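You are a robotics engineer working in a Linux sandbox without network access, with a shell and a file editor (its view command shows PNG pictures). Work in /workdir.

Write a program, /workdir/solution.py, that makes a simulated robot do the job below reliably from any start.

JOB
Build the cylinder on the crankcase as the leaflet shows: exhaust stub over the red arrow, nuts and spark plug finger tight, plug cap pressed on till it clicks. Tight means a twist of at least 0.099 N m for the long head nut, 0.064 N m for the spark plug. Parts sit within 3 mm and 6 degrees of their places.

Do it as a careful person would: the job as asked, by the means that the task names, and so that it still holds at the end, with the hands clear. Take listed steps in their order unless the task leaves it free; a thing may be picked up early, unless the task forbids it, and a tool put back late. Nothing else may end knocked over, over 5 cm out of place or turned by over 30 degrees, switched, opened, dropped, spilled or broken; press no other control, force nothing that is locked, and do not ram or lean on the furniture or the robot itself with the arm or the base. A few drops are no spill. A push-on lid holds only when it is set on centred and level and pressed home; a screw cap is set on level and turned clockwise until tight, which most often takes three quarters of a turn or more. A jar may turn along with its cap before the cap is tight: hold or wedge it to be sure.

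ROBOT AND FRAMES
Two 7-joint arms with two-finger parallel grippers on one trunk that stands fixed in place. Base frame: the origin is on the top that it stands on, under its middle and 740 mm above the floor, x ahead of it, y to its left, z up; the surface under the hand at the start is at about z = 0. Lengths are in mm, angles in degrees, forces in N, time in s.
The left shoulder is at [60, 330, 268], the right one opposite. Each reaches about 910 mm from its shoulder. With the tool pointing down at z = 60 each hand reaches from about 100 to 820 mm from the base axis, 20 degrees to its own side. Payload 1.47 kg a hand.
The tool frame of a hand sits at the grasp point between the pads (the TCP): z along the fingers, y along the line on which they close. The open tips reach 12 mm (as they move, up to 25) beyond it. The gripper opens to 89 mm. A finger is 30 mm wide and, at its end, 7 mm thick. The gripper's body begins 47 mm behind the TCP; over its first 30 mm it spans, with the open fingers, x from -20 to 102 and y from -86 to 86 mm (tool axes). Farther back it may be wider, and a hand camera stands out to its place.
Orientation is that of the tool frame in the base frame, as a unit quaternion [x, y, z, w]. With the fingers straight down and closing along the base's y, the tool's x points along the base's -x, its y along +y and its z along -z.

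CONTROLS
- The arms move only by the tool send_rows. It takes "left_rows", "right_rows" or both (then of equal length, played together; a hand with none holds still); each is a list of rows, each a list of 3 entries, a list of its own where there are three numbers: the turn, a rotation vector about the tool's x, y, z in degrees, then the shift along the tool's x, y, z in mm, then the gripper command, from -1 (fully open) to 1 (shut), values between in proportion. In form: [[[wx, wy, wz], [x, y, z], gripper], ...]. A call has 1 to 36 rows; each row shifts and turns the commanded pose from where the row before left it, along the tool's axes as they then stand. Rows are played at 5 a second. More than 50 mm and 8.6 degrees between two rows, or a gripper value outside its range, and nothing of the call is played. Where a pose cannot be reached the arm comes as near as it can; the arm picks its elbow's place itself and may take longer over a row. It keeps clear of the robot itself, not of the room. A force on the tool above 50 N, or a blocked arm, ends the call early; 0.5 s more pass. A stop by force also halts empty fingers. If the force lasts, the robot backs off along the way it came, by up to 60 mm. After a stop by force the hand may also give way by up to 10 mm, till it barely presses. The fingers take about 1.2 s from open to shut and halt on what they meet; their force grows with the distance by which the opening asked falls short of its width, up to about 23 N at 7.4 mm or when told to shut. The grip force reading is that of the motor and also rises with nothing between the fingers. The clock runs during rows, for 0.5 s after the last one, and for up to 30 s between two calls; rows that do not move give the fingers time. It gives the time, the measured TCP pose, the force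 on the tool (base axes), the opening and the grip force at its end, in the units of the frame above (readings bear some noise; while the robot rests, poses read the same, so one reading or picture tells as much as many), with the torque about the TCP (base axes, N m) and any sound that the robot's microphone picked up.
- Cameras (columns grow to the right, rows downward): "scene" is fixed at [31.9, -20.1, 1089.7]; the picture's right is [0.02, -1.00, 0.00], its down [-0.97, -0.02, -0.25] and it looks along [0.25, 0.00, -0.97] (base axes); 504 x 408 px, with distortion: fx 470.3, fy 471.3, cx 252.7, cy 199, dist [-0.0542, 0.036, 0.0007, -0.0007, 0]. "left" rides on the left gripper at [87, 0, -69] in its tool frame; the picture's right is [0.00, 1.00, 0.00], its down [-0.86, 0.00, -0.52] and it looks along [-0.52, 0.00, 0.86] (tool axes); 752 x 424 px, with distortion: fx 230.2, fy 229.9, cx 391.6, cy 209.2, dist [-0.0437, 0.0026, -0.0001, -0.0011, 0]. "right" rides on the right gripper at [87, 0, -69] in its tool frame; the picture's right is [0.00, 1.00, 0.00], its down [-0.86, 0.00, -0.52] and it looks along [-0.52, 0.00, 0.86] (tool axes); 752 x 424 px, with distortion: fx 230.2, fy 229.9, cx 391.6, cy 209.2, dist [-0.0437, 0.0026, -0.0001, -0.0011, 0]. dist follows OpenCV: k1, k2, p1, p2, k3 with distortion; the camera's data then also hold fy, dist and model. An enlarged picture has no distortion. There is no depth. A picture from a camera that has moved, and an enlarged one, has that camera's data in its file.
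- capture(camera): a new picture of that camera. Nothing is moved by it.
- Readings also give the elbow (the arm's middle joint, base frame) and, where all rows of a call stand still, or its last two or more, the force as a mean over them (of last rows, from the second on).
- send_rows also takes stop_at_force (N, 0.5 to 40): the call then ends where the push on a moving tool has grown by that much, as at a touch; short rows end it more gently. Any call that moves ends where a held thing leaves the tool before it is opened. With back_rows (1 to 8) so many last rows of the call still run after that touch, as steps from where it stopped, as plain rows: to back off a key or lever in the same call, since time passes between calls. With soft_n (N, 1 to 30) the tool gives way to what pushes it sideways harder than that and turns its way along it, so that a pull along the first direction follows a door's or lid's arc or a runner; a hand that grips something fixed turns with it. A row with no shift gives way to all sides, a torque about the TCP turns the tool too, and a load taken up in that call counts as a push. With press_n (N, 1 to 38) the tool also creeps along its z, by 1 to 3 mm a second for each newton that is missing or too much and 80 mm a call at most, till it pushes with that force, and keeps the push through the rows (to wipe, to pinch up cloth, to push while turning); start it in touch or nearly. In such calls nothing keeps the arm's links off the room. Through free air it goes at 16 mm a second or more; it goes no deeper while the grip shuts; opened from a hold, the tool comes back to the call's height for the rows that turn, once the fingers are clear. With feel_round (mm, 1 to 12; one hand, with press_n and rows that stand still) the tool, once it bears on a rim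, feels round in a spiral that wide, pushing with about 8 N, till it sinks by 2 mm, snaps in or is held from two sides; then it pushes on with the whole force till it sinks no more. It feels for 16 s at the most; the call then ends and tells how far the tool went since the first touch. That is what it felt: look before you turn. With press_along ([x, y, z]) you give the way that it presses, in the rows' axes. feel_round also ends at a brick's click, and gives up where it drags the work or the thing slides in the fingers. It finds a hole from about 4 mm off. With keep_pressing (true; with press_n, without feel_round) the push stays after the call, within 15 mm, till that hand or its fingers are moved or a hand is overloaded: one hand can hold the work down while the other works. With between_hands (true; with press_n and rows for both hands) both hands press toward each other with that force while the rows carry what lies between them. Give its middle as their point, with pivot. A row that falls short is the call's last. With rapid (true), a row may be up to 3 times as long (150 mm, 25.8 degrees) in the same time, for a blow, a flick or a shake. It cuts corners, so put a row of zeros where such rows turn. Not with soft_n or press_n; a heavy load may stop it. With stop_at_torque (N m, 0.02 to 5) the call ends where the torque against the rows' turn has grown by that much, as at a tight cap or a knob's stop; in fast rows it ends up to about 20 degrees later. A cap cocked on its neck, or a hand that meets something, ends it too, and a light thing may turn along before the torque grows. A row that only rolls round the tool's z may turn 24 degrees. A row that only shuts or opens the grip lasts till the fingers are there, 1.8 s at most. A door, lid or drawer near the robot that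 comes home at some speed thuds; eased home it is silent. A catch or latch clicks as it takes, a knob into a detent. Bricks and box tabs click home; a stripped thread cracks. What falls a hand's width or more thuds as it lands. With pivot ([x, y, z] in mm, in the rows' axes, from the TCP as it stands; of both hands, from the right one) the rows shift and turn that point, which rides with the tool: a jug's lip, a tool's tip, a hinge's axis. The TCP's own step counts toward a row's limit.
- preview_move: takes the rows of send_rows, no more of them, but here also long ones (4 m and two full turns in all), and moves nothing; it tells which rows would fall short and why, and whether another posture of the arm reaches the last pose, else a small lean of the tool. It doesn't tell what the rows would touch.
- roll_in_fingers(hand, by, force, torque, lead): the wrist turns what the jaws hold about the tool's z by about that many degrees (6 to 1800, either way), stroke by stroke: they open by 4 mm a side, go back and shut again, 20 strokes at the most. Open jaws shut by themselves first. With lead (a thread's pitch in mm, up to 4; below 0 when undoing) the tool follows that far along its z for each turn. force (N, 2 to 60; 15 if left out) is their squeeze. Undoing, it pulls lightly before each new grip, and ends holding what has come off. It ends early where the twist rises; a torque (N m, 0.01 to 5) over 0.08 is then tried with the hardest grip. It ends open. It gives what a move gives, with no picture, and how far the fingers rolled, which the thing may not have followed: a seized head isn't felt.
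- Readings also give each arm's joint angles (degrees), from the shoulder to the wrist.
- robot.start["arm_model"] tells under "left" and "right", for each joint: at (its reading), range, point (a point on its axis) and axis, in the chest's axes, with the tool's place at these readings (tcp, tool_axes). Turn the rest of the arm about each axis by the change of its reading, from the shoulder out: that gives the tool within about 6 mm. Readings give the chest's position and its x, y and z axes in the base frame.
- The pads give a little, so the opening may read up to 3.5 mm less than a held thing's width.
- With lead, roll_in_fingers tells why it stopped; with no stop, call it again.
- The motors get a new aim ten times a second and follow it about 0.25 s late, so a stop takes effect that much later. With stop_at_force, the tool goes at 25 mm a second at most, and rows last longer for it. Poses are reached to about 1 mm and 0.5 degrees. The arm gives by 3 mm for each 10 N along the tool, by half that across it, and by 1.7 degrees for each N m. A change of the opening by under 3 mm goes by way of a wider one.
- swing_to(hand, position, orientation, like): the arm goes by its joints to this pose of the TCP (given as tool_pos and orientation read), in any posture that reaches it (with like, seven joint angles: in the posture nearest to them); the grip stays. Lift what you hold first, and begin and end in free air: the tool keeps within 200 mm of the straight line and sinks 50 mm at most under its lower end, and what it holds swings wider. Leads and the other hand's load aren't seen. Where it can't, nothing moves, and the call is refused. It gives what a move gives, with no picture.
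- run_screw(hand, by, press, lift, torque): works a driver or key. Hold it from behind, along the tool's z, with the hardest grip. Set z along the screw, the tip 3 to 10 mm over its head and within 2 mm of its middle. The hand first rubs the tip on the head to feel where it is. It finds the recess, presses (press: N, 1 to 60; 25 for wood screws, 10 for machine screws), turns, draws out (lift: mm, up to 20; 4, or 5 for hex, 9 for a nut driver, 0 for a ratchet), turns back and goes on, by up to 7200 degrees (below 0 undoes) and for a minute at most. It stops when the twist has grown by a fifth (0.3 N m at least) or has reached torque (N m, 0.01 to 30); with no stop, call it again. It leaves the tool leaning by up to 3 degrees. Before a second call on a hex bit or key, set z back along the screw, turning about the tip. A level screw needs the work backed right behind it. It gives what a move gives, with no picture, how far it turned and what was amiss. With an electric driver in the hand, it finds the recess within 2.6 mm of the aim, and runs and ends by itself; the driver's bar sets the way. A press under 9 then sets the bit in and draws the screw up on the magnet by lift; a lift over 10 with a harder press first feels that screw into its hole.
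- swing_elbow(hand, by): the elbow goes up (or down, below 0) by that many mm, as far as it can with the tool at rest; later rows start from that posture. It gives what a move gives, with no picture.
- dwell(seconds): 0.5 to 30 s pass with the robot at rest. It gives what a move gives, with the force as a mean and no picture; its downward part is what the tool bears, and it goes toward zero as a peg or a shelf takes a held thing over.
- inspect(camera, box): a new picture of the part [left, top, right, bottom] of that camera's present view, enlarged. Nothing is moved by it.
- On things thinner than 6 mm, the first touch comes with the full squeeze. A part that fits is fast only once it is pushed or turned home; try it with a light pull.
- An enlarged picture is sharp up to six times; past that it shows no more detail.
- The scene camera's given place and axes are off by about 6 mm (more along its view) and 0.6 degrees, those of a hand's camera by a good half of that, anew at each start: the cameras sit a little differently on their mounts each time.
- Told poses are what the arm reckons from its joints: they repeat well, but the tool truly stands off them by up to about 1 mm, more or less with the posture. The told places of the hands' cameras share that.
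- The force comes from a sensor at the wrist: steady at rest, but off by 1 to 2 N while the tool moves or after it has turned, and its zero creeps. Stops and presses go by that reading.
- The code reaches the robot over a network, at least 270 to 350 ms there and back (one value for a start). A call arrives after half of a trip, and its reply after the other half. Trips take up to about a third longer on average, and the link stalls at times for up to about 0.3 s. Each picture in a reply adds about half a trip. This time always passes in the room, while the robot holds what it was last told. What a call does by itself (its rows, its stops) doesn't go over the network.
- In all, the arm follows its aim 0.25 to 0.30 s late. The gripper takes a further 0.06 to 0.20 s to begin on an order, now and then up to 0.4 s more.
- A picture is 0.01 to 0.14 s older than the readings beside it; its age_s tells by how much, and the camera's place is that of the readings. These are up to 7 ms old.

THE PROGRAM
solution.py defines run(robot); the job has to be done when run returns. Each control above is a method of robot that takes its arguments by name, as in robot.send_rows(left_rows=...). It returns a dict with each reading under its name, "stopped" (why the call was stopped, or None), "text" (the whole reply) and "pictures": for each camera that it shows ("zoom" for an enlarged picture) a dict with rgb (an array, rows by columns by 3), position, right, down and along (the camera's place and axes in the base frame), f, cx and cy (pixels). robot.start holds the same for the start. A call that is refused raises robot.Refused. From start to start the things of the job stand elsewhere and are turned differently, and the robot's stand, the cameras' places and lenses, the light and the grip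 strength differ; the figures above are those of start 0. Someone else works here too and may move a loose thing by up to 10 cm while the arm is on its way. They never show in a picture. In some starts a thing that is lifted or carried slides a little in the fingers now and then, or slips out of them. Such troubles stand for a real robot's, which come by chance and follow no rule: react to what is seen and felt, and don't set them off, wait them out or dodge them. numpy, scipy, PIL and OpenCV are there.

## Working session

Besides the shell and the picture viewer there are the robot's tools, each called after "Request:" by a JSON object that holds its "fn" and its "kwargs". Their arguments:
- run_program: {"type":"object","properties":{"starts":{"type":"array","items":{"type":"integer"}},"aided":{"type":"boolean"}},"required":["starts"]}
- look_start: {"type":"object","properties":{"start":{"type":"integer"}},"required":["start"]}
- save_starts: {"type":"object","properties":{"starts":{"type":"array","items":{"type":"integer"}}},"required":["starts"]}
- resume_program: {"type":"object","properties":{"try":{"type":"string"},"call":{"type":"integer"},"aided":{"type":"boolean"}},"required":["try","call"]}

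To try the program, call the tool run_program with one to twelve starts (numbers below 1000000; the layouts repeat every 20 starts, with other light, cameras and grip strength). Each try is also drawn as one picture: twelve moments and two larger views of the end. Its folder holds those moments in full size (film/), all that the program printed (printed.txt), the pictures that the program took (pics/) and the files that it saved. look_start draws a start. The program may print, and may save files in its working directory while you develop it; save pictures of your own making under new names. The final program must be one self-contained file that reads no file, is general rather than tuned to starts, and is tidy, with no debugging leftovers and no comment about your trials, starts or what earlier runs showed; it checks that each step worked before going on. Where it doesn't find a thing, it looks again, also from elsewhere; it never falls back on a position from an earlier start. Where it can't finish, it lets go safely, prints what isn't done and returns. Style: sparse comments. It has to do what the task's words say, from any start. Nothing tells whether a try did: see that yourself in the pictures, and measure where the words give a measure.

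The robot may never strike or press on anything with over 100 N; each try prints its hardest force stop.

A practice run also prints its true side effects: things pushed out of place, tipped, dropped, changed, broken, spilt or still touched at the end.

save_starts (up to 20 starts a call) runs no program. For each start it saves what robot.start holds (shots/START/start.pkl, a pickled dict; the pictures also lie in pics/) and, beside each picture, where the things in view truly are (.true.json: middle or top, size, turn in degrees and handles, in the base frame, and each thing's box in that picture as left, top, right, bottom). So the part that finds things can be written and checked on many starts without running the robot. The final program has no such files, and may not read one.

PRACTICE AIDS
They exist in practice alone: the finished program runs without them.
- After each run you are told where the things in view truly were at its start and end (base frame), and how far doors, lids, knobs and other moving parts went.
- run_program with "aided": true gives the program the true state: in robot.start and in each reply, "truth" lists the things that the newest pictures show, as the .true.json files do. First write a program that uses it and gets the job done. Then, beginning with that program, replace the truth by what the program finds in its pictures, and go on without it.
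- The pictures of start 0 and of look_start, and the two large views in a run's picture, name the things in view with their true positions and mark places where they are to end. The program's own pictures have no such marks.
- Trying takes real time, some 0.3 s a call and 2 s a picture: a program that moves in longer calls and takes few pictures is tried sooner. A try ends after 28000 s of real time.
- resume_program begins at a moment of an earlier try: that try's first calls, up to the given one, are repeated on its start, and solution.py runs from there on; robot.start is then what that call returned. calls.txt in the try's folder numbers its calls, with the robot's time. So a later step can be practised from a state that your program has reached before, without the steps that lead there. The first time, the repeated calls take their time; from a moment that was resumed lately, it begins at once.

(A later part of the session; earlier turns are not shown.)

View /workdir/view/sc0.png

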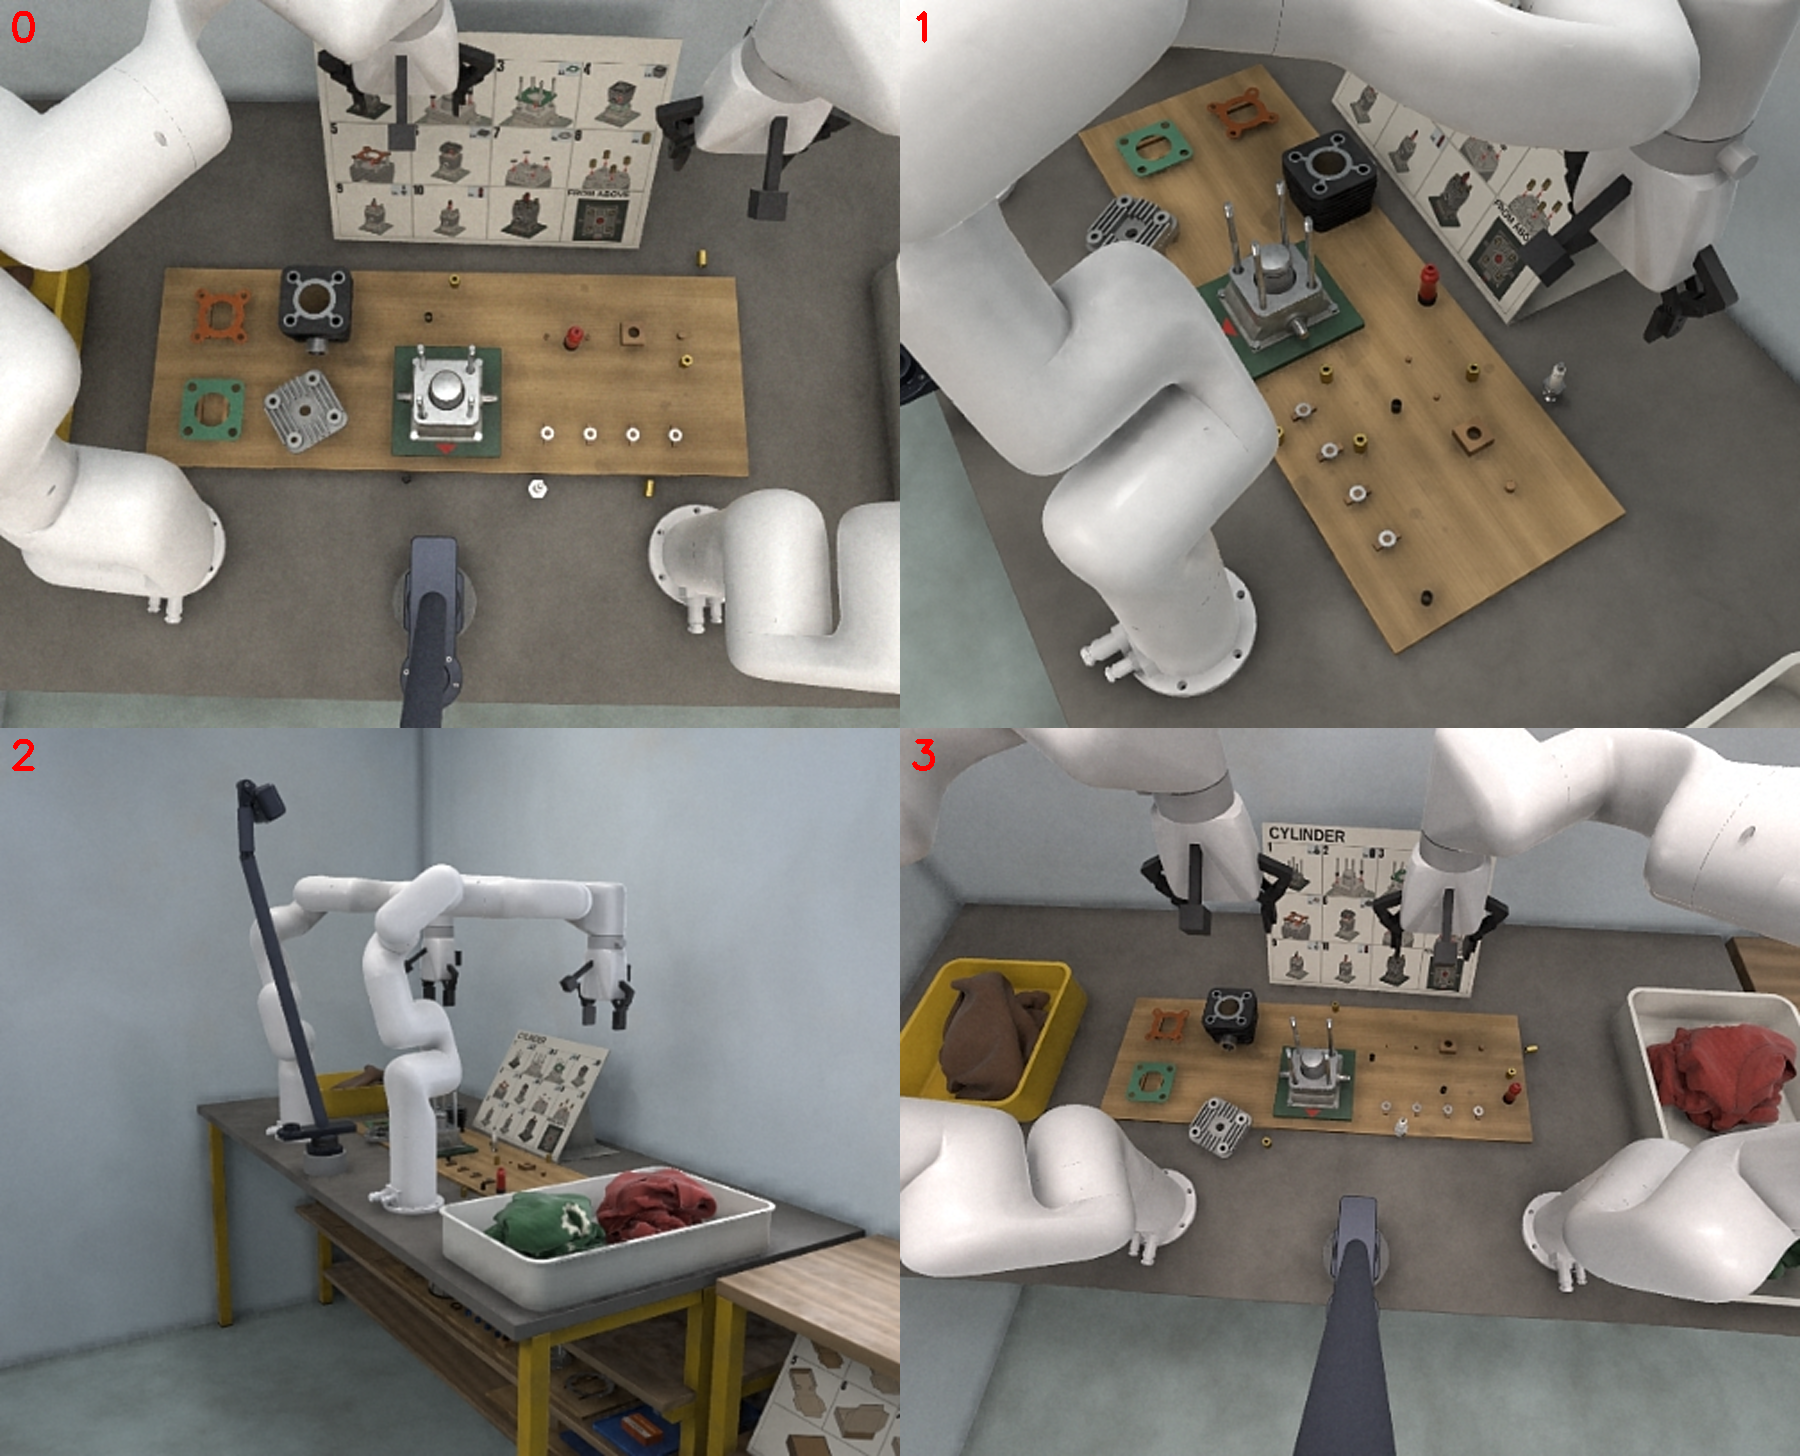

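View /workdir/view/sc8.png

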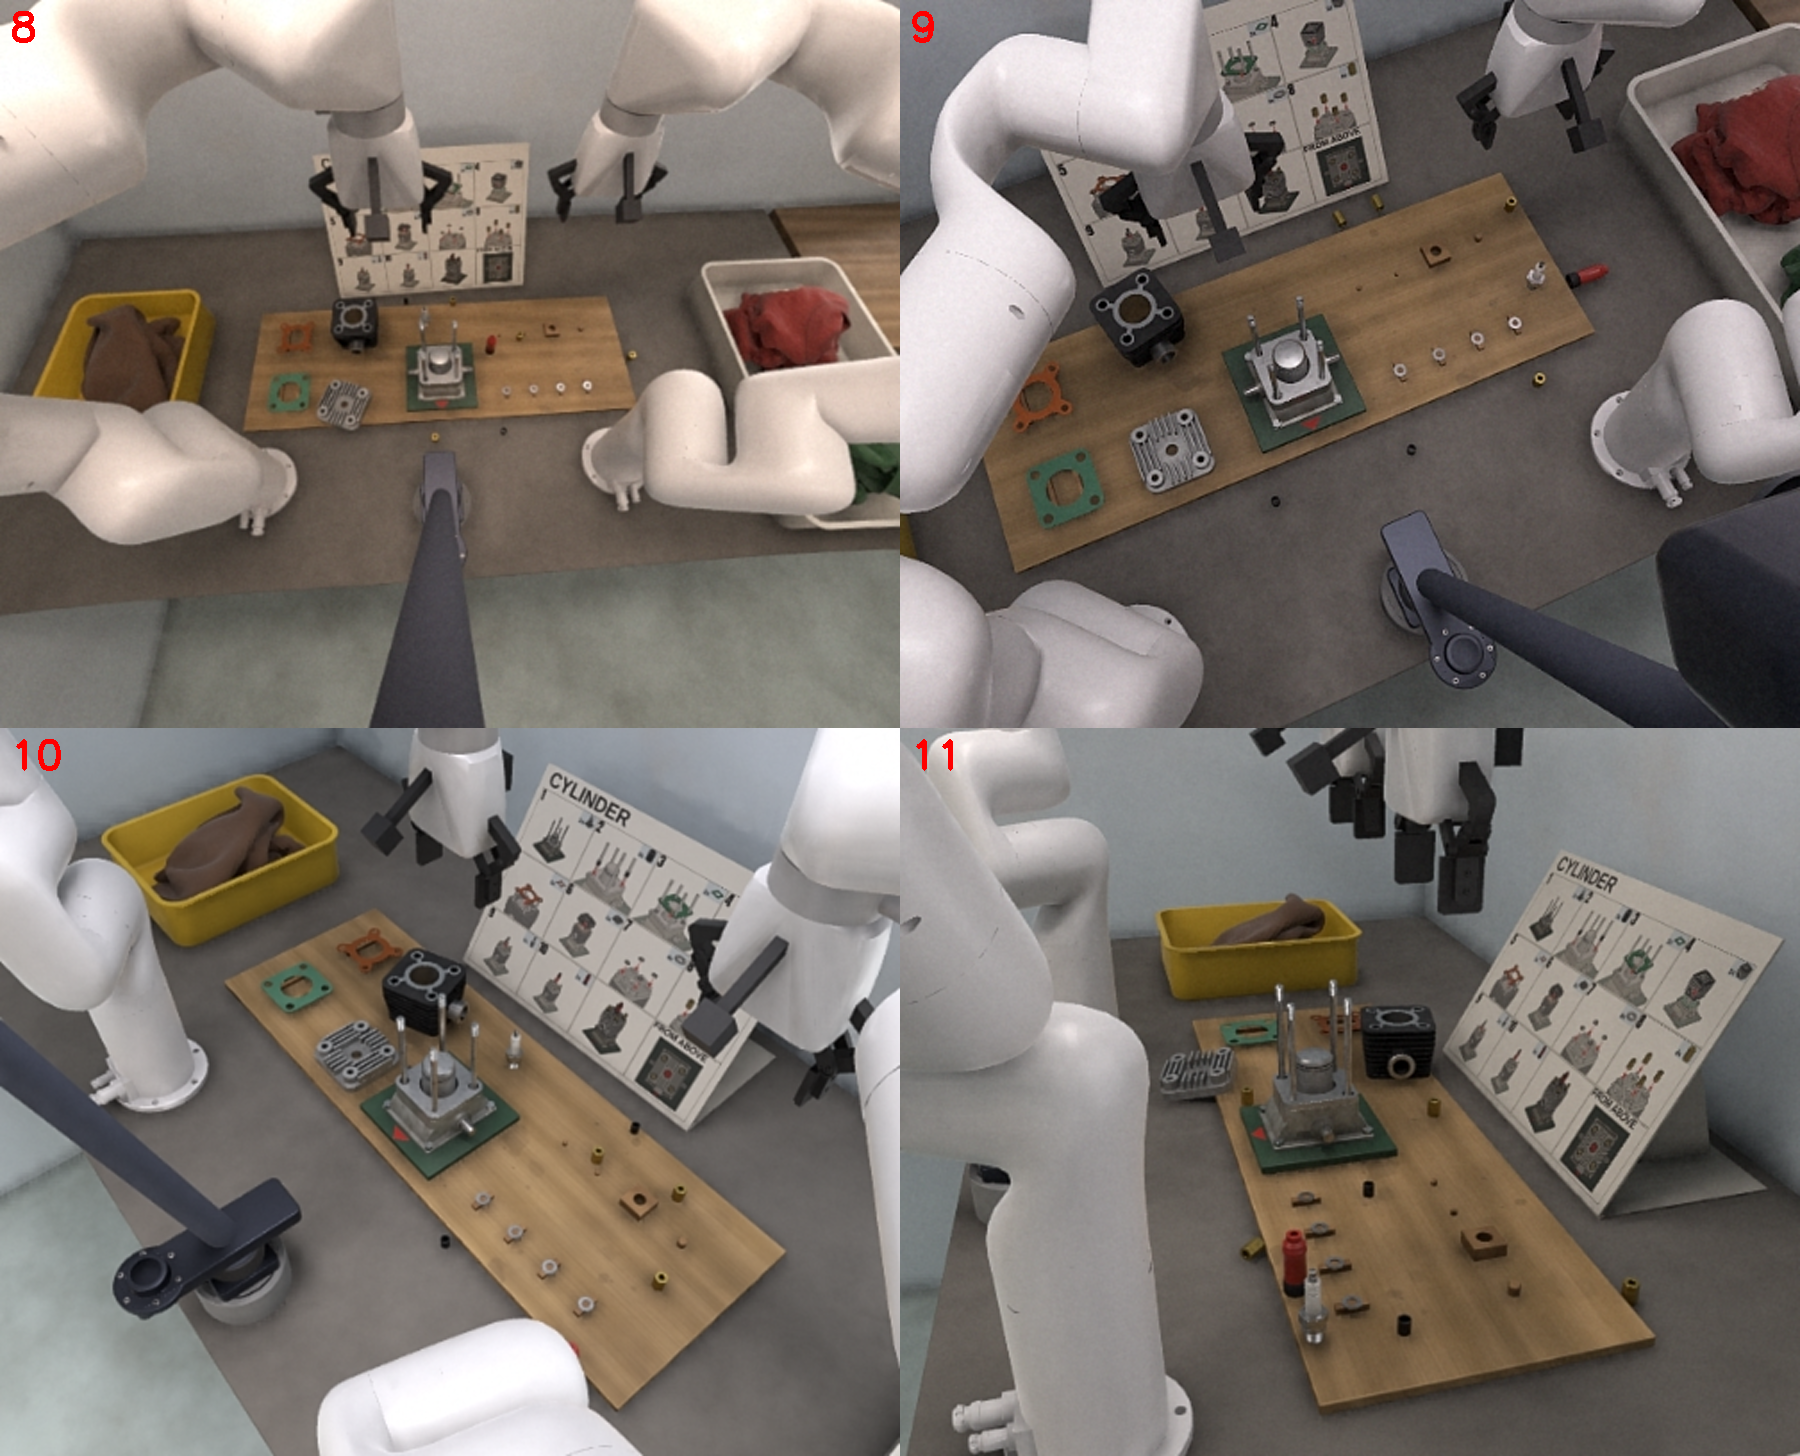

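View /workdir/view/sc16.png

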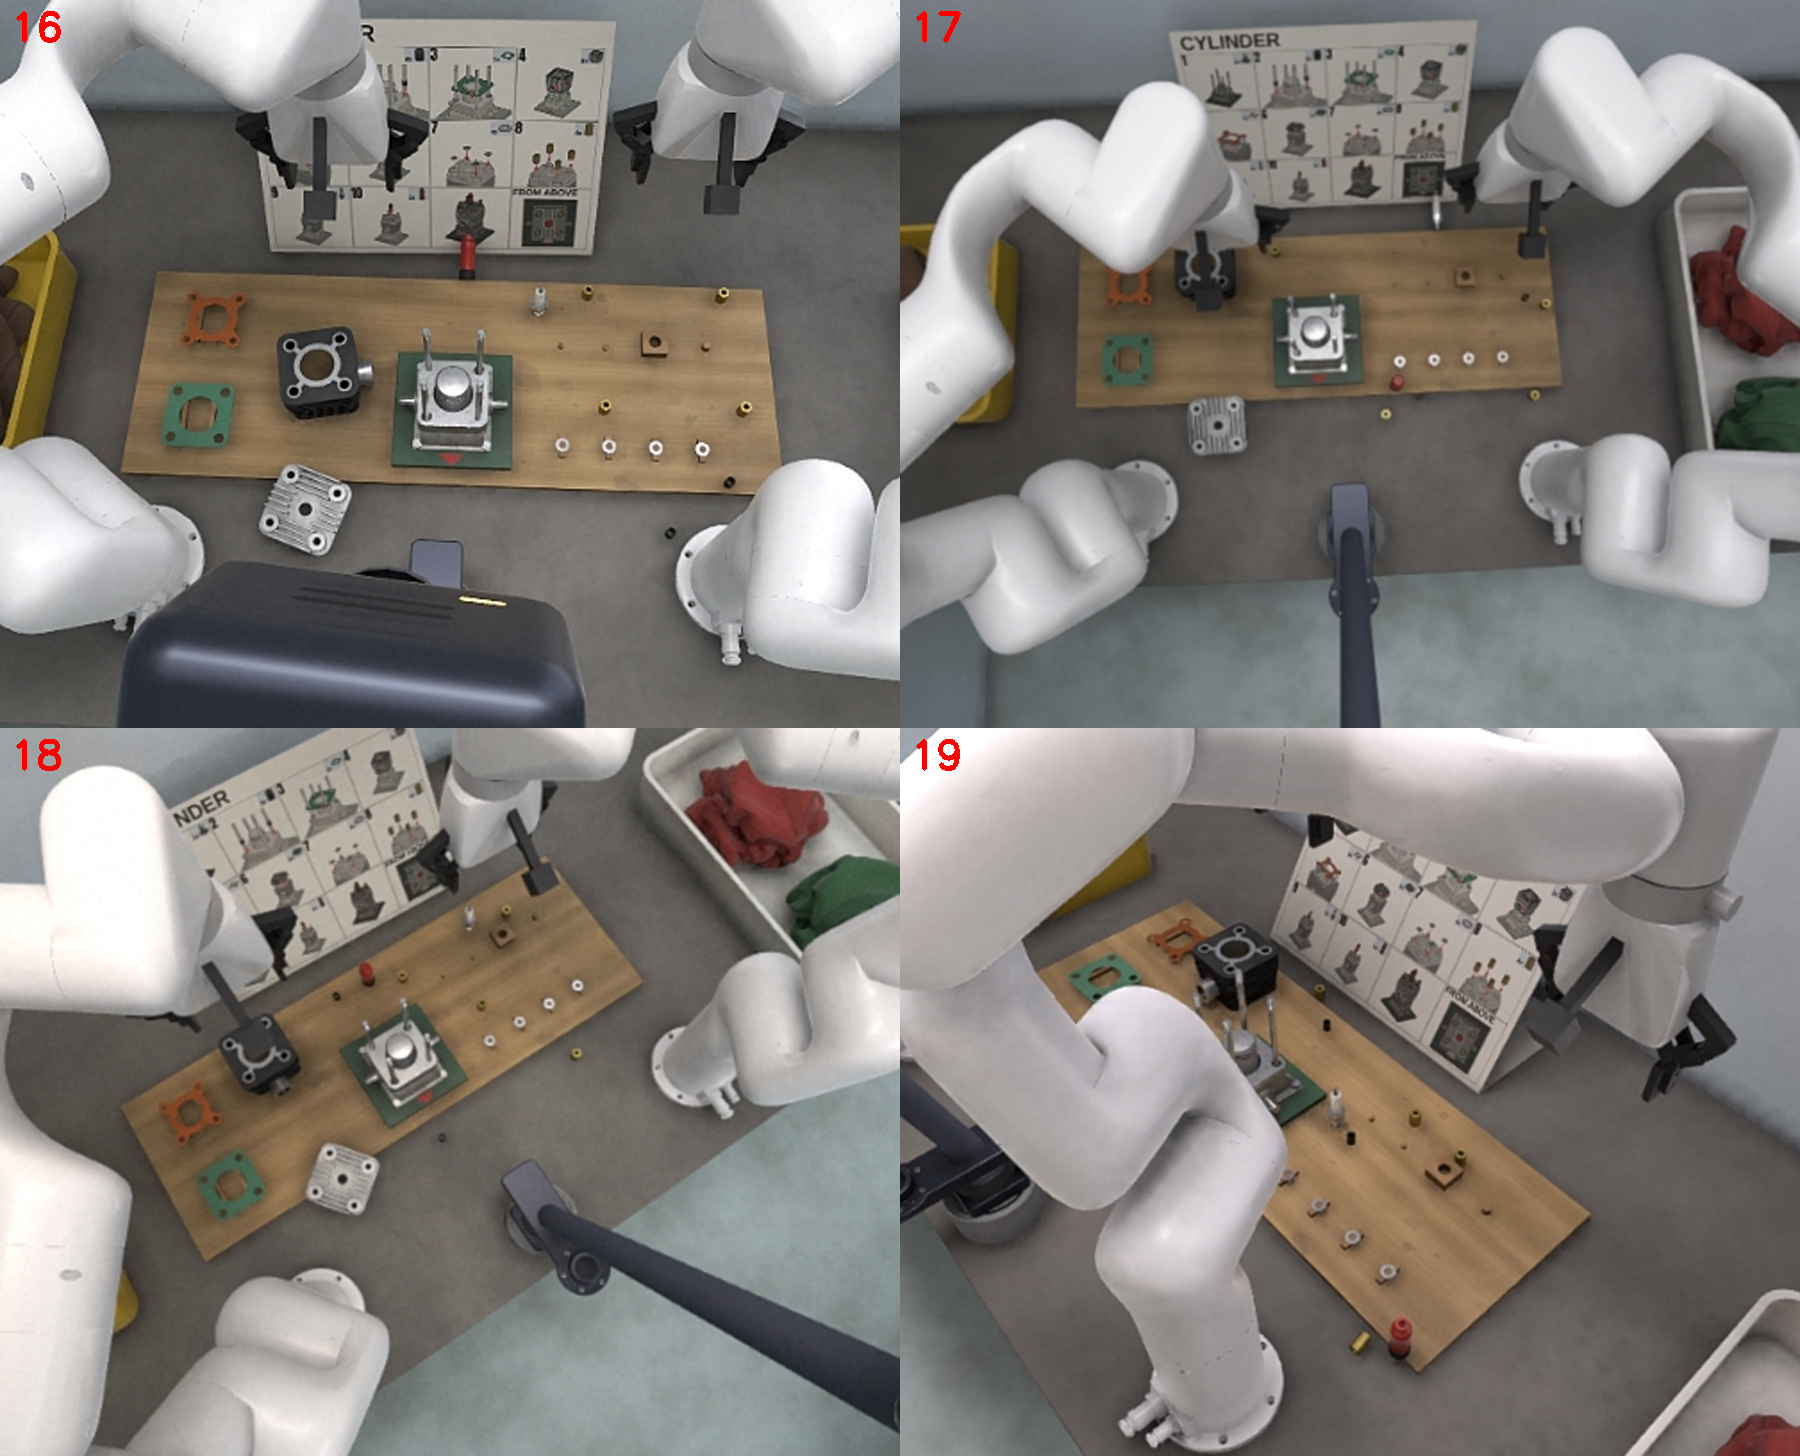

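```bash
cd /workdir && cat > dev/base0.py <<'E'
import numpy as np, cv2, pickle, time
from scipy.spatial.transform import Rotation as Rot

DOWN = np.diag([-1.0, 1.0, -1.0])
def rz(a): return Rot.from_euler('z', a, degrees=True).as_matrix()
def ry(a): return Rot.from_euler('y', a, degrees=True).as_matrix()
def rx(a): return Rot.from_euler('x', a, degrees=True).as_matrix()
def down(yaw=0, pitch=0): return rz(yaw) @ DOWN @ ry(pitch)
CAM=np.array([87.,0,-69])
class Arm:
    def __init__(s, robot, side):
        s.robot, s.side = robot, side
        s.grip=-1
        s.take(robot.start)
    def take(s, r):
        s.last=r
        s.p=np.array(r[s.side+'_tool_pos'],float)
        s.R=Rot.from_quat(r[s.side+'_orientation']).as_matrix()
        return r
    def rows(s,p,R,step=40,turn=8,n=None):
        p=np.array(p,float)
        w=Rot.from_matrix(s.R.T@R).as_rotvec(degrees=True)
        n=n or max(1,int(np.ceil(max(np.linalg.norm(p-s.p)/step,np.linalg.norm(w)/turn))))
        out=[]
        for i in range(n):
            Ri=s.R@Rot.from_rotvec(w*i/n,degrees=True).as_matrix()
            out.append([(w/n).tolist(),(Ri.T@(p-s.p)/n).tolist(),s.grip])
        return out
    def send(s,rows,**k):
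        return s.take(s.robot.send_rows(**{s.side+'_rows':rows},**k))
    def move(s,p,R=None,step=40,turn=8,**k):
        R=s.R if R is None else R
        rows=s.rows(p,R,step,turn)
        for i in range(0,len(rows),36):
            r=s.send(rows[i:i+36],**k)
            if r['stopped']: print('STOPPED',r['stopped']); break
        print(s.side,'move',np.round(p,1),'err',np.round(s.p-p,2),np.round(Rot.from_matrix(s.R.T@R).as_rotvec(degrees=True),2),'t',r['time'],r[s.side+'_joint angles'])
        return r
def project(pic,P):
    d=np.asarray(P,float)-pic['position']
    z=d@pic['along']; x=d@pic['right']/z; y=d@pic['down']/z
    if pic.get('dist') is not None:
        k1,k2,p1,p2,k3=pic['dist']; r2=x*x+y*y; k=1+k1*r2+k2*r2*r2+k3*r2**3
        x,y=x*k+2*p1*x*y+p2*(r2+2*x*x), y*k+p1*(r2+2*y*y)+2*p2*x*y
    return np.stack([pic['f']*x+pic['cx'],pic.get('fy',pic['f'])*y+pic['cy']],-1)
E
cat dev/base0.py > solution.py; cat >> solution.py <<'E'
def run(robot):
    print([a for a in dir(robot) if not a.startswith('_')])
    L,R=Arm(robot,'left'),Arm(robot,'right')
    log=[]
    def show(r):
        print({k:v for k,v in r.items() if k not in('pictures','text','truth')}); print(r['text'])
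        for k,v in r['pictures'].items(): print(k,{a:(b if a!='rgb' else b.shape) for a,b in v.items()})
        log.append(r)
    r=L.move([400,250,330],down()); show(r)
    r=robot.inspect(camera='scene',box=[175,15,280,85]); show(r)
    for b in ([275,15,385,85],[175,65,280,140],[275,65,385,140]):
        log.append(robot.inspect(camera='scene',box=b))
    r=R.move([400,-60,230],down(0,-35))
    r=robot.capture(camera='right'); show(r)
    r=robot.inspect(camera='right',box=[200,0,400,200]); show(r)
    r=robot.inspect(camera='right',box=[400,0,600,100]); show(r)
    r=robot.preview_move(right_rows=[[[0,0,170],[0,0,0],-1]]); print(r)
    r=R.move([300,-60,230],down(0,0))
    r=robot.capture(camera='right'); show(r); print(r.get('truth'))
    r=robot.dwell(seconds=0.5); show(r)
    pickle.dump(log,open('log.pkl','wb'))
E
```

```text
(no output)
```

Request:
{"fn": "run_program", "kwargs": {"starts": [0], "aided": true}}

```text
start 0: the program ran to its end; ended at 12 s after 13 calls; force stops 0; side effects: none; picture: runs/003_start0/film.png
truly, at the start (base frame, mm): green base gasket middle [233.0, 295.0, 18.0], turned -90.0 degrees; black cylinder barrel middle [359.0, 160.0, 43.0], turned -90.0 degrees; copper head gasket middle [360.0, 295.0, 18.0], turned -90.0 degrees; cylinder head middle [233.0, 173.0, 22.0], turned 122.0 degrees; hollow dowel middle [363.0, 17.0, 17.0], turned -82.0 degrees; head washer middle [210.0, -140.0, 18.0], turned -90.0 degrees; head washer middle [210.0, -195.0, 18.0], turned -90.0 degrees; head washer middle [210.0, -250.0, 18.0], turned -90.0 degrees; head washer middle [210.0, -305.0, 18.0], turned -90.0 degrees; long head nut middle [142.0, -271.0, 7.0], turned 82.0 degrees; long head nut middle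 [307.0, -322.0, 20.0], turned 155.0 degrees; long head nut middle [457.0, -356.0, 7.0], turned 87.0 degrees; long head nut middle [413.0, -17.0, 20.0], turned 122.0 degrees; spark plug middle [138.0, -126.0, 32.0], turned 120.0 degrees; red plug cap middle [332.0, -173.0, 38.0], turned 31.0 degrees; cylinder leaflet middle [570.0, -61.0, 133.0], turned -91.0 degrees
truly, at the end (base frame, mm): green base gasket middle [233.0, 295.0, 18.0], turned -90.0 degrees; black cylinder barrel middle [359.0, 160.0, 43.0], turned -90.0 degrees; copper head gasket middle [360.0, 295.0, 18.0], turned -90.0 degrees; cylinder head middle [233.0, 173.0, 22.0], turned 122.0 degrees; hollow dowel middle [150.0, 40.0, 7.0], turned -176.0 degrees; hollow dowel middle [363.0, 17.0, 17.0], turned -82.0 degrees; head washer middle [210.0, -140.0, 18.0], turned -90.0 degrees; head washer middle [210.0, -195.0, 18.0], turned -90.0 degrees; head washer middle [210.0, -250.0, 18.0], turned -90.0 degrees; head washer middle [210.0, -305.0, 18.0], turned -90.0 degrees; long head nut middle [142.0, -271.0, 7.0], turned 82.0 degrees; long head nut middle [307.0, -322.0, 20.0], turned 155.0 degrees; long head nut middle [457.0, -356.0, 7.0], turned 87.0 degrees; long head nut middle [413.0, -17.0, 20.0], turned 122.0 degrees; spark plug middle [138.0, -126.0, 32.0], turned 120.0 degrees; red plug cap middle [332.0, -173.0, 38.0], turned 31.0 degrees
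long head nut', 'centre': [142.0, -271.0, 7.0], 'size': [13.0, 15.0, 20.0], 'yaw': 82.0, 'tilt': 90, 'foot_top_z': [-3.0, 16.0]}, {'name': 'long head nut', 'centre': [307.0, -322.0, 20.0], 'size': [13.0, 15.0, 20.0], 'yaw': 155.0, 'tilt': 0, 'foot_top_z': [10.0, 30.0]}, {'name': 'long head nut', 'centre': [457.0, -356.0, 7.0], 'size': [13.0, 15.0, 20.0], 'yaw': 87.0, 'tilt': 90, 'foot_top_z': [-3.0, 16.0]}, {'name': 'long head nut', 'centre': [413.0, -17.0, 20.0], 'size': [13.0, 15.0, 20.0], 'yaw': 122.0, 'tilt': 0, 'foot_top_z': [10.0, 30.0]}, {'name': 'spark plug', 'centre': [138.0, -126.0, 32.0], 'size': [21.0, 24.0, 64.0], 'yaw': 120.0, 'tilt': 0, 'foot_top_z': [0.0, 64.0]}, {'name': 'red plug cap', 'centre': [332.0, -173.0, 38.0], 'size': [20.0, 20.0, 56.0], 'yaw': 31.0, 'tilt': 0, 'foot_top_z': [10.0, 66.0]}]
{'stopped': None, 'time': 11.8, 'left_tool_pos': [399.8, 249.8, 329.4], 'left_orientation': [-0.001, 1.0, -0.001, 0.0], 'left_wrist_force': [-0.1, 0.0, -0.1], 'left_mean force': [-0.07, 0.01, -0.01], 'left_wrist_torque': [0.0, -0.01, 0.01], 'left_finger_gap': 88.8, 'left_finger_force': 0.0, 'left_joint angles': [-5.6, -26.3, 14.7, 124.5, 6.7, 81.0, -173.3], 'left_elbow': [-23.0, 308.9, 552.9], 'right_tool_pos': [299.5, -59.9, 230.8], 'right_orientation': [-0.002, 1.0, -0.002, 0.0], 'right_wrist_force': [0.1, 0.0, 0.0], 'right_mean force': [-0.01, 0.11, -0.19], 'right_wrist_torque': [0.01, 0.01, 0.0], 'right_finger_gap': 88.8, 'right_finger_force': 0.1, 'right_joint angles': [103.1, -32.2, -47.1, 136.1, -24.8, 69.2, -110.1], 'right_elbow': [126.2, -444.0, 535.1], 'chest position': [0.0, 0.1, 268.0], 'chest axes': [[1.0, 0.0, 0.0], [0.0, 1.0, 0.0], [0.0, 0.0, 1.0]]}
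time: 11.8
left_tool_pos: [399.8, 249.8, 329.4]
left_orientation: [-0.001, 1.0, -0.001, 0.0]
left_wrist_force: [-0.1, 0.0, -0.1]
left_mean force: [-0.07, 0.01, -0.01]
left_wrist_torque: [0.0, -0.01, 0.01]
left_finger_gap: 88.8
left_finger_force: 0.0
left_joint angles: [-5.6, -26.3, 14.7, 124.5, 6.7, 81.0, -173.3]
left_elbow: [-23.0, 308.9, 552.9]
right_tool_pos: [299.5, -59.9, 230.8]
right_orientation: [-0.002, 1.0, -0.002, 0.0]
right_wrist_force: [0.1, 0.0, 0.0]
right_mean force: [-0.01, 0.11, -0.19]
right_wrist_torque: [0.01, 0.01, 0.0]
right_finger_gap: 88.8
right_finger_force: 0.1
right_joint angles: [103.1, -32.2, -47.1, 136.1, -24.8, 69.2, -110.1]
right_elbow: [126.2, -444.0, 535.1]
chest position: [0.0, 0.1, 268.0]
chest axes: [[1.0, 0.0, 0.0], [0.0, 1.0, 0.0], [0.0, 0.0, 1.0]]
```

```bash
cd /workdir && ls -R runs/003_start0 | head -60; cat runs/003_start0/calls.txt | cut -c1-200; grep -v '^left_\|^right_\|^chest\|^time' runs/003_start0/printed.txt | cut -c1-520
```

```text
runs/003_start0:
calls.txt
film
film.png
log.pkl
pics
printed.txt
solution.py

runs/003_start0/film:
00_0s.png
01_0s.png
02_6s.png
03_6s.png
04_6s.png
05_6s.png
06_12s.png
07_12s.png
08_12s.png
09_12s.png
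10_12s.png
11_12s.png

runs/003_start0/pics:
000_left.json
000_left.png
000_right.json
000_right.png
000_scene.json
000_scene.png
002_zoom.json
002_zoom.png
003_zoom.json
003_zoom.png
004_zoom.json
004_zoom.png
005_zoom.json
005_zoom.png
008_right.json
008_right.png
009_zoom.json
009_zoom.png
010_zoom.json
010_zoom.png
013_right.json
013_right.png
1 2.1 s send_rows
2 2.5 s inspect
3 2.9 s inspect
4 3.4 s inspect
5 3.9 s inspect
6 6.3 s send_rows
7 6.7 s capture
8 7.2 s inspect
9 7.7 s inspect
10 8.2 s preview_move
11 10.0 s send_rows
12 10.3 s capture
13 11.8 s dwell
['Refused', 'start']
left move [400 250 330] err [-0.3 -0.2 -0.1] [-0.34  0.11  0.11] t 2.1 [-5.6, -26.4, 14.7, 124.6, 6.8, 81.0, -173.4]
{'stopped': None, 'time': 2.1, 'left_tool_pos': [399.7, 249.8, 329.9], 'left_orientation': [-0.001, 1.0, -0.003, 0.001], 'left_wrist_force': [-0.1, 0.1, -0.1], 'left_wrist_torque': [0.0, -0.02, 0.0], 'left_finger_gap': 88.8, 'left_finger_force': 0.1, 'left_joint angles': [-5.6, -26.4, 14.7, 124.6, 6.8, 81.0, -173.4], 'left_elbow': [-23.0, 308.0, 552.9], 'right_tool_pos': [428.2, -280.7, 361.1], 'right_orientation': [0.0, 1.0, 0.0, 0.0], 'right_wrist_force': [0.0, 0.0, -0.2], 'right_wrist_torque': [0.01, 0.0, -0.01]
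left joints allow a turn about the tool's z of: [0.0, -360.0]
{'stopped': None, '4.76 times; it has an f, cx and cy of its own': ''}
4.76 times; it has an f, cx and cy of its own
zoom {'position': array([  31.9,  -20.1, 1089.7]), 'right': array([ 0.0194, -0.9998,  0.    ]), 'down': array([-0.9687, -0.0188, -0.2475]), 'along': array([ 0.2474,  0.0048, -0.9689]), 'f': 2236.7, 'cx': 372.6, 'cy': 916.3, 'age_s': 0.097, 'rgb': (408, 504, 3)}
right move [400 -60 230] err [ 0.6 -0.8 -0.4] [-0.03  0.06 -0.11] t 6.3 [91.0, -26.6, -39.8, 144.1, -61.9, 50.7, -89.7]
{'stopped': None, 'taken': ''}
taken
right {'position': array([288.5, -60.9, 236.3]), 'right': array([ 2.5e-03,  1.0e+00, -5.0e-04]), 'down': array([ 4.021e-01, -6.000e-04,  9.156e-01]), 'along': array([ 0.9156, -0.0025, -0.4021]), 'f': 230.2, 'cx': 391.6, 'cy': 209.2, 'fy': 229.9, 'dist': array([-0.0437,  0.0026, -0.0001, -0.0011,  0.    ]), 'model': 'radial', 'age_s': 0.026, 'rgb': (424, 752, 3)}
{'stopped': None, '1.96 times; it has an f, cx and cy of its own': ''}
1.96 times; it has an f, cx and cy of its own
zoom {'position': array([288.5, -60.7, 236.4]), 'right': array([ 1.9e-03,  1.0e+00, -2.0e-04]), 'down': array([ 4.018e-01, -6.000e-04,  9.157e-01]), 'along': array([ 0.9157, -0.0018, -0.4018]), 'f': 450.4, 'cx': 567.3, 'cy': 438.6, 'age_s': 0.036, 'rgb': (421, 752, 3)}
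{'stopped': None, '3.45 times; it has an f, cx and cy of its own': ''}
3.45 times; it has an f, cx and cy of its own
zoom {'position': array([288.5, -60.8, 236.4]), 'right': array([ 2.e-03,  1.e+00, -1.e-04]), 'down': array([ 4.019e-01, -7.000e-04,  9.157e-01]), 'along': array([ 0.9157, -0.0019, -0.4019]), 'f': 795.1, 'cx': -29.7, 'cy': 792.7, 'age_s': 0.027, 'rgb': (421, 752, 3)}
{'stopped': None, 'text': 'every row is in reach', 'every row is in reach': '', 'truth': [{'name': 'green base gasket', 'centre': [233.0, 295.0, 18.0], 'size': [80.0, 80.0, 1.0], 'yaw': -90.0, 'tilt': 0, 'foot_top_z': [17.0, 18.0]}, {'name': 'black cylinder barrel', 'centre': [359.0, 160.0, 43.0], 'size': [90.0, 106.0, 66.0], 'yaw': -90.0, 'tilt': 0, 'foot_top_z': [10.0, 76.0]}, {'name': 'copper head gasket', 'centre': [360.0, 295.0, 18.0], 'size': [76.0, 76.0, 1.0], 'yaw': -90.0, 'tilt': 0, 'foot_top_z': [17.0, 18
right move [300 -60 230] err [-0.8  0.   0.6] [-0.23  0.11  0.34] t 10.0 [103.0, -32.3, -47.0, 136.2, -24.9, 69.1, -110.0]
{'stopped': None, 'taken': ''}
taken
right {'position': array([211.5, -60.3, 299.9]), 'right': array([-0.0052,  1.    , -0.0041]), 'down': array([0.8549, 0.0066, 0.5187]), 'along': array([ 0.5188, -0.0009, -0.855 ]), 'f': 230.2, 'cx': 391.6, 'cy': 209.2, 'fy': 229.9, 'dist': array([-0.0437,  0.0026, -0.0001, -0.0011,  0.    ]), 'model': 'radial', 'age_s': 0.036, 'rgb': (424, 752, 3)}
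[{'name': 'green base gasket', 'centre': [233.0, 295.0, 18.0], 'size': [80.0, 80.0, 1.0], 'yaw': -90.0, 'tilt': 0, 'foot_top_z': [17.0, 18.0]}, {'name': 'black cylinder barrel', 'centre': [359.0, 160.0, 43.0], 'size': [90.0, 106.0, 66.0], 'yaw': -90.0, 'tilt': 0, 'foot_top_z': [10.0, 76.0]}, {'name': 'copper head gasket', 'centre': [360.0, 295.0, 18.0], 'size': [76.0, 76.0, 1.0], 'yaw': -90.0, 'tilt': 0, 'foot_top_z': [17.0, 18.0]}, {'name': 'cylinder head', 'centre': [233.0, 173.0, 22.0], 'size': [88.0, 88.0, 24.0
{'stopped': None, 'time': 11.8, 'left_tool_pos': [399.8, 249.8, 329.4], 'left_orientation': [-0.001, 1.0, -0.001, 0.0], 'left_wrist_force': [-0.1, 0.0, -0.1], 'left_mean force': [-0.07, 0.01, -0.01], 'left_wrist_torque': [0.0, -0.01, 0.01], 'left_finger_gap': 88.8, 'left_finger_force': 0.0, 'left_joint angles': [-5.6, -26.3, 14.7, 124.5, 6.7, 81.0, -173.3], 'left_elbow': [-23.0, 308.9, 552.9], 'right_tool_pos': [299.5, -59.9, 230.8], 'right_orientation': [-0.002, 1.0, -0.002, 0.0], 'right_wrist_force': [0.1, 0.0, 0
```

View /workdir/runs/003_start0/pics/008_right.png

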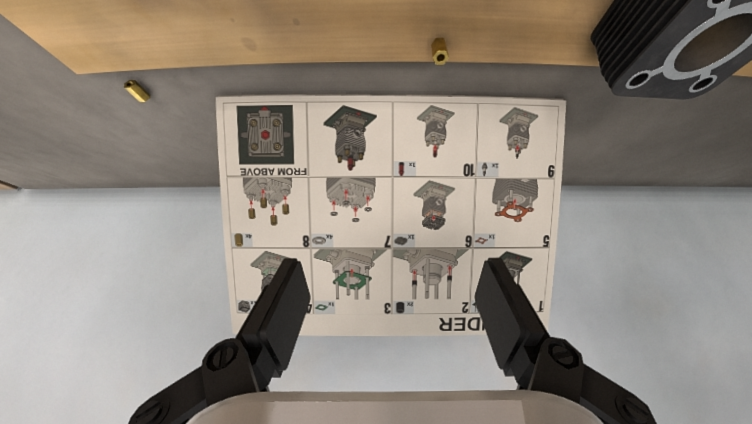

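View /workdir/runs/003_start0/pics/013_right.png

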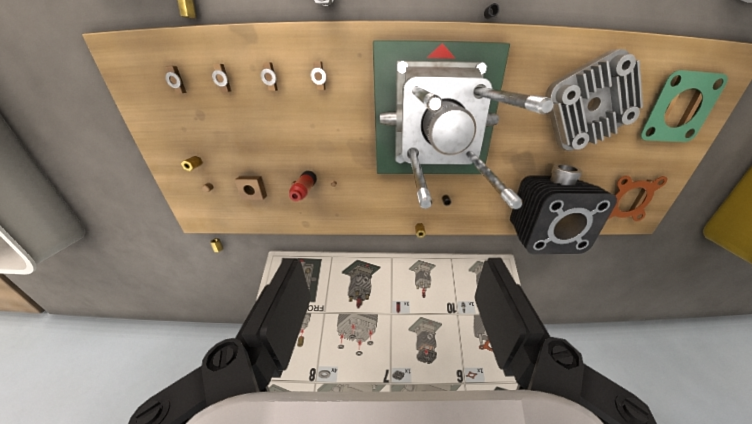

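```bash
cd /workdir && cat >> dev/base0.py <<'E'
def camera_of(a):
    s=a.robot.start; pic=s['pictures'][a.side]
    R0=Rot.from_quat(s[a.side+'_orientation']).as_matrix(); p0=np.array(s[a.side+'_tool_pos'])
    M=a.R@R0.T
    c={k:v for k,v in pic.items() if k!='rgb'}
    c['position']=a.p+M@(pic['position']-p0)
    for k in ('right','down','along'): c[k]=M@pic[k]
    return c
LOG={}
def zoom(a,P,half,name):
    c=camera_of(a); u,v=project(c,P); z=(np.array(P)-c['position'])@c['along']
    h=max(35,half*c['f']/z); w=h*752/424
    box=[int(max(0,u-w)),int(max(0,v-h)),int(min(752,u+w)),int(min(424,v+h))]
    try:
        r=a.robot.inspect(camera=a.side,box=box)
    except a.robot.Refused as e:
        print('refused',name,box,e); return
    pic=r['pictures']['zoom']; pic['tool']=(a.p,a.R); pic['box']=box
    LOG[name]=pic
    cv2.imwrite(name+'.png',pic['rgb'][::-1,::-1,::-1])
    return pic
E
cat dev/base0.py > solution.py; cat >> solution.py <<'E'
def run(robot):
    L,R=Arm(robot,'left'),Arm(robot,'right')
    L.move([400,250,330],down(20))
    R.move([430,-60,290],down(0,-40))
    r=robot.capture(camera='right')
    lo=np.array([474,-61,0.]); up=np.array([153,0,265.])
    for i,f in enumerate((0.73,0.45,0.16)):
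        for j,y in enumerate((100,-100)):
            zoom(R,lo+up*f+[0,y,0],58,f'leaf{i}{j}')
    R.move([300,-60,260],down(0,0))
    zoom(R,[250,-10,60],100,'case_top')
    R.move([250,-130,200],down(90,-30))
    zoom(R,[250,-10,90],110,'case_side')
    zoom(R,[250,-10,170],45,'stud_side')
    zoom(R,[250,-10,80],45,'deck_side')
    R.move([300,-200,200],down(0,0))
    R.move([260,-200,100],down(0,0))
    zoom(R,[210,-195,18],20,'washer')
    zoom(R,[332,-173,38],40,'cap')
    R.move([200,-200,130],down(0,0))
    zoom(R,[138,-126,32],40,'plug')
    zoom(R,[142,-271,7],20,'nut_lying')
    R.move([400,-220,130],down(0,0))
    zoom(R,[332,-173,38],40,'cap2')
    zoom(R,[307,-322,20],20,'nut')
    zoom(R,[345,-250,20],40,'holder')
    R.move([400,-60,110],down(70,0))
    zoom(R,[363,17,17],20,'dowel')
    zoom(R,[413,-17,20],20,'nut2')
    R.move([400,-220,230],down(0,0))
    L.move([400,270,150],down(20))
    zoom(L,[360,295,18],55,'copper')
    zoom(L,[359,160,43],75,'barrel')
    L.move([290,270,150],down(20))
    zoom(L,[233,295,18],55,'green')
    zoom(L,[233,173,22],70,'head')
    zoom(L,[359,160,43],75,'barrel2')
    zoom(L,[360,295,18],55,'copper2')
    pickle.dump(LOG,open('log.pkl','wb'))
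E
```

```text
(no output)
```

Request:
{"fn": "run_program", "kwargs": {"starts": [0]}}

```text
start 0: the program ran to its end; ended at 39 s after 38 calls; force stops 0; side effects: none; picture: runs/004_start0/film.png
truly, at the start (base frame, mm): green base gasket middle [233.0, 295.0, 18.0], turned -90.0 degrees; black cylinder barrel middle [359.0, 160.0, 43.0], turned -90.0 degrees; copper head gasket middle [360.0, 295.0, 18.0], turned -90.0 degrees; cylinder head middle [233.0, 173.0, 22.0], turned 122.0 degrees; hollow dowel middle [363.0, 17.0, 17.0], turned -82.0 degrees; head washer middle [210.0, -140.0, 18.0], turned -90.0 degrees; head washer middle [210.0, -195.0, 18.0], turned -90.0 degrees; head washer middle [210.0, -250.0, 18.0], turned -90.0 degrees; head washer middle [210.0, -305.0, 18.0], turned -90.0 degrees; long head nut middle [142.0, -271.0, 7.0], turned 82.0 degrees; long head nut middle [307.0, -322.0, 20.0], turned 155.0 degrees; long head nut middle [457.0, -356.0, 7.0], turned 87.0 degrees; long head nut middle [413.0, -17.0, 20.0], turned 122.0 degrees; spark plug middle [138.0, -126.0, 32.0], turned 120.0 degrees; red plug cap middle [332.0, -173.0, 38.0], turned 31.0 degrees; cylinder leaflet middle [570.0, -61.0, 133.0], turned -91.0 degrees
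truly, at the end (base frame, mm): green base gasket middle [233.0, 295.0, 18.0], turned -90.0 degrees; black cylinder barrel middle [359.0, 160.0, 43.0], turned -90.0 degrees; copper head gasket middle [360.0, 295.0, 18.0], turned -90.0 degrees; cylinder head middle [233.0, 173.0, 22.0], turned 122.0 degrees; hollow dowel middle [363.0, 17.0, 17.0], turned -82.0 degrees; head washer middle [210.0, -140.0, 18.0], turned -90.0 degrees; head washer middle [210.0, -195.0, 18.0], turned -90.0 degrees; head washer middle [210.0, -250.0, 18.0], turned -90.0 degrees; head washer middle [210.0, -305.0, 18.0], turned -90.0 degrees; long head nut middle [142.0, -271.0, 7.0], turned 82.0 degrees; long head nut middle [307.0, -322.0, 20.0], turned 155.0 degrees; long head nut middle [457.0, -356.0, 7.0], turned 87.0 degrees; long head nut middle [413.0, -17.0, 20.0], turned 122.0 degrees; spark plug middle [138.0, -126.0, 32.0], turned 120.0 degrees; red plug cap middle [332.0, -173.0, 38.0], turned 31.0 degrees; cylinder leaflet middle [570.0, -61.0, 133.0], turned -91.0 degrees
left move [400 250 330] err [-0.3  0.3  0. ] [ 0.02 -0.11 -0.08] t 2.1 [-6.6, -26.3, 15.5, 124.3, 7.0, 81.3, -153.8]
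right move [430 -60 290] err [-0.4  0.2 -0.3] [-0.04 -0.27 -0.11] t 4.2 [90.6, -28.3, -38.0, 137.7, -62.6, 55.5, -93.9]
right move [300 -60 260] err [ 0.  -0.7 -0.2] [-0.11  0.34  0.11] t 9.7 [102.0, -33.1, -44.3, 132.6, -23.7, 73.7, -110.3]
right move [ 250 -130  200] err [1.8 4.3 2.4] [-1.03 -0.65 -3.84] t 13.4 [106.6, -116.0, -57.6, 164.3, -66.9, 94.2, -175.6]
right move [ 300 -200  200] err [ 0.2 -0.2  1.2] [-0.46  0.11 -0.11] t 18.2 [98.8, -71.9, -51.8, 150.4, -48.6, 91.6, -104.0]
right move [ 260 -200  100] err [-0.5 -0.1  0. ] [ 0.   -0.34 -0.11] t 19.7 [93.6, -74.3, -65.4, 166.0, -62.2, 80.6, -99.4]
right move [ 200 -200  130] err [-0.3 -0.1 -0.5] [ 0.11  0.46 -0.11] t 22.1 [91.0, -82.3, -49.1, 172.4, -49.2, 87.1, -94.6]
right move [ 400 -220  130] err [ 0.4  0.7 -1.4] [-0.11 -0.46  0.34] t 25.1 [104.1, -69.5, -74.3, 141.7, -64.8, 83.5, -113.1]
right move [400 -60 110] err [ 0.3 -0.1  0.7] [ 0.04 -0.25  0.05] t 29.3 [138.8, -72.0, -82.7, 127.5, -71.3, 84.9, -163.4]
right move [ 400 -220  230] err [-1.  -0.6 -0.3] [ 0.46  0.23 -0.11] t 33.0 [103.6, -67.0, -59.9, 133.6, -52.9, 93.1, -115.2]
left move [400 270 150] err [ 0.8 -0.5  0.4] [-0.07 -0.25 -0.08] t 34.9 [-6.8, -18.3, 16.6, 148.4, 7.0, 49.6, -155.6]
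left move [290 270 150] err [-1.  -0.5 -2. ] [-0.06  0.34  0.39] t 37.3 [-0.4, -46.8, 16.1, 167.3, 13.6, 58.8, -155.9]
```

```bash
cd /workdir && cat > dev/m.py <<'E'
import sys, cv2, numpy as np, os
# usage: m.py out cols scale files...
out,cols,sc=sys.argv[1],int(sys.argv[2]),float(sys.argv[3])
ims=[]
for f in sys.argv[4:]:
    im=cv2.imread(f)
    if im is None: print('missing',f); continue
    im=cv2.resize(im,None,fx=sc,fy=sc,interpolation=cv2.INTER_AREA if sc<1 else cv2.INTER_CUBIC)
    cv2.putText(im,os.path.basename(f)[:-4],(3,14),0,0.5,(0,255,255),1)
    ims.append(im)
H=max(i.shape[0] for i in ims); W=max(i.shape[1] for i in ims)
rows=(len(ims)+cols-1)//cols
M=np.zeros((rows*H,cols*W,3),np.uint8)
for k,i in enumerate(ims): M[k//cols*H:k//cols*H+i.shape[0],k%cols*W:k%cols*W+i.shape[1]]=i
cv2.imwrite('/workdir/view/'+out+'.png',M)
E
cd runs/004_start0; python3 ../../dev/m.py a 2 1 leaf*.png; python3 ../../dev/m.py b 2 1 case_top.png case_side.png stud_side.png deck_side.png;  python3 ../../dev/m.py c 3 0.8 washer.png cap.png plug.png nut_lying.png cap2.png nut.png holder.png dowel.png nut2.png; python3 ../../dev/m.py d 2 1 copper.png barrel.png green.png head.png barrel2.png copper2.png
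```

```text
(no output)
```

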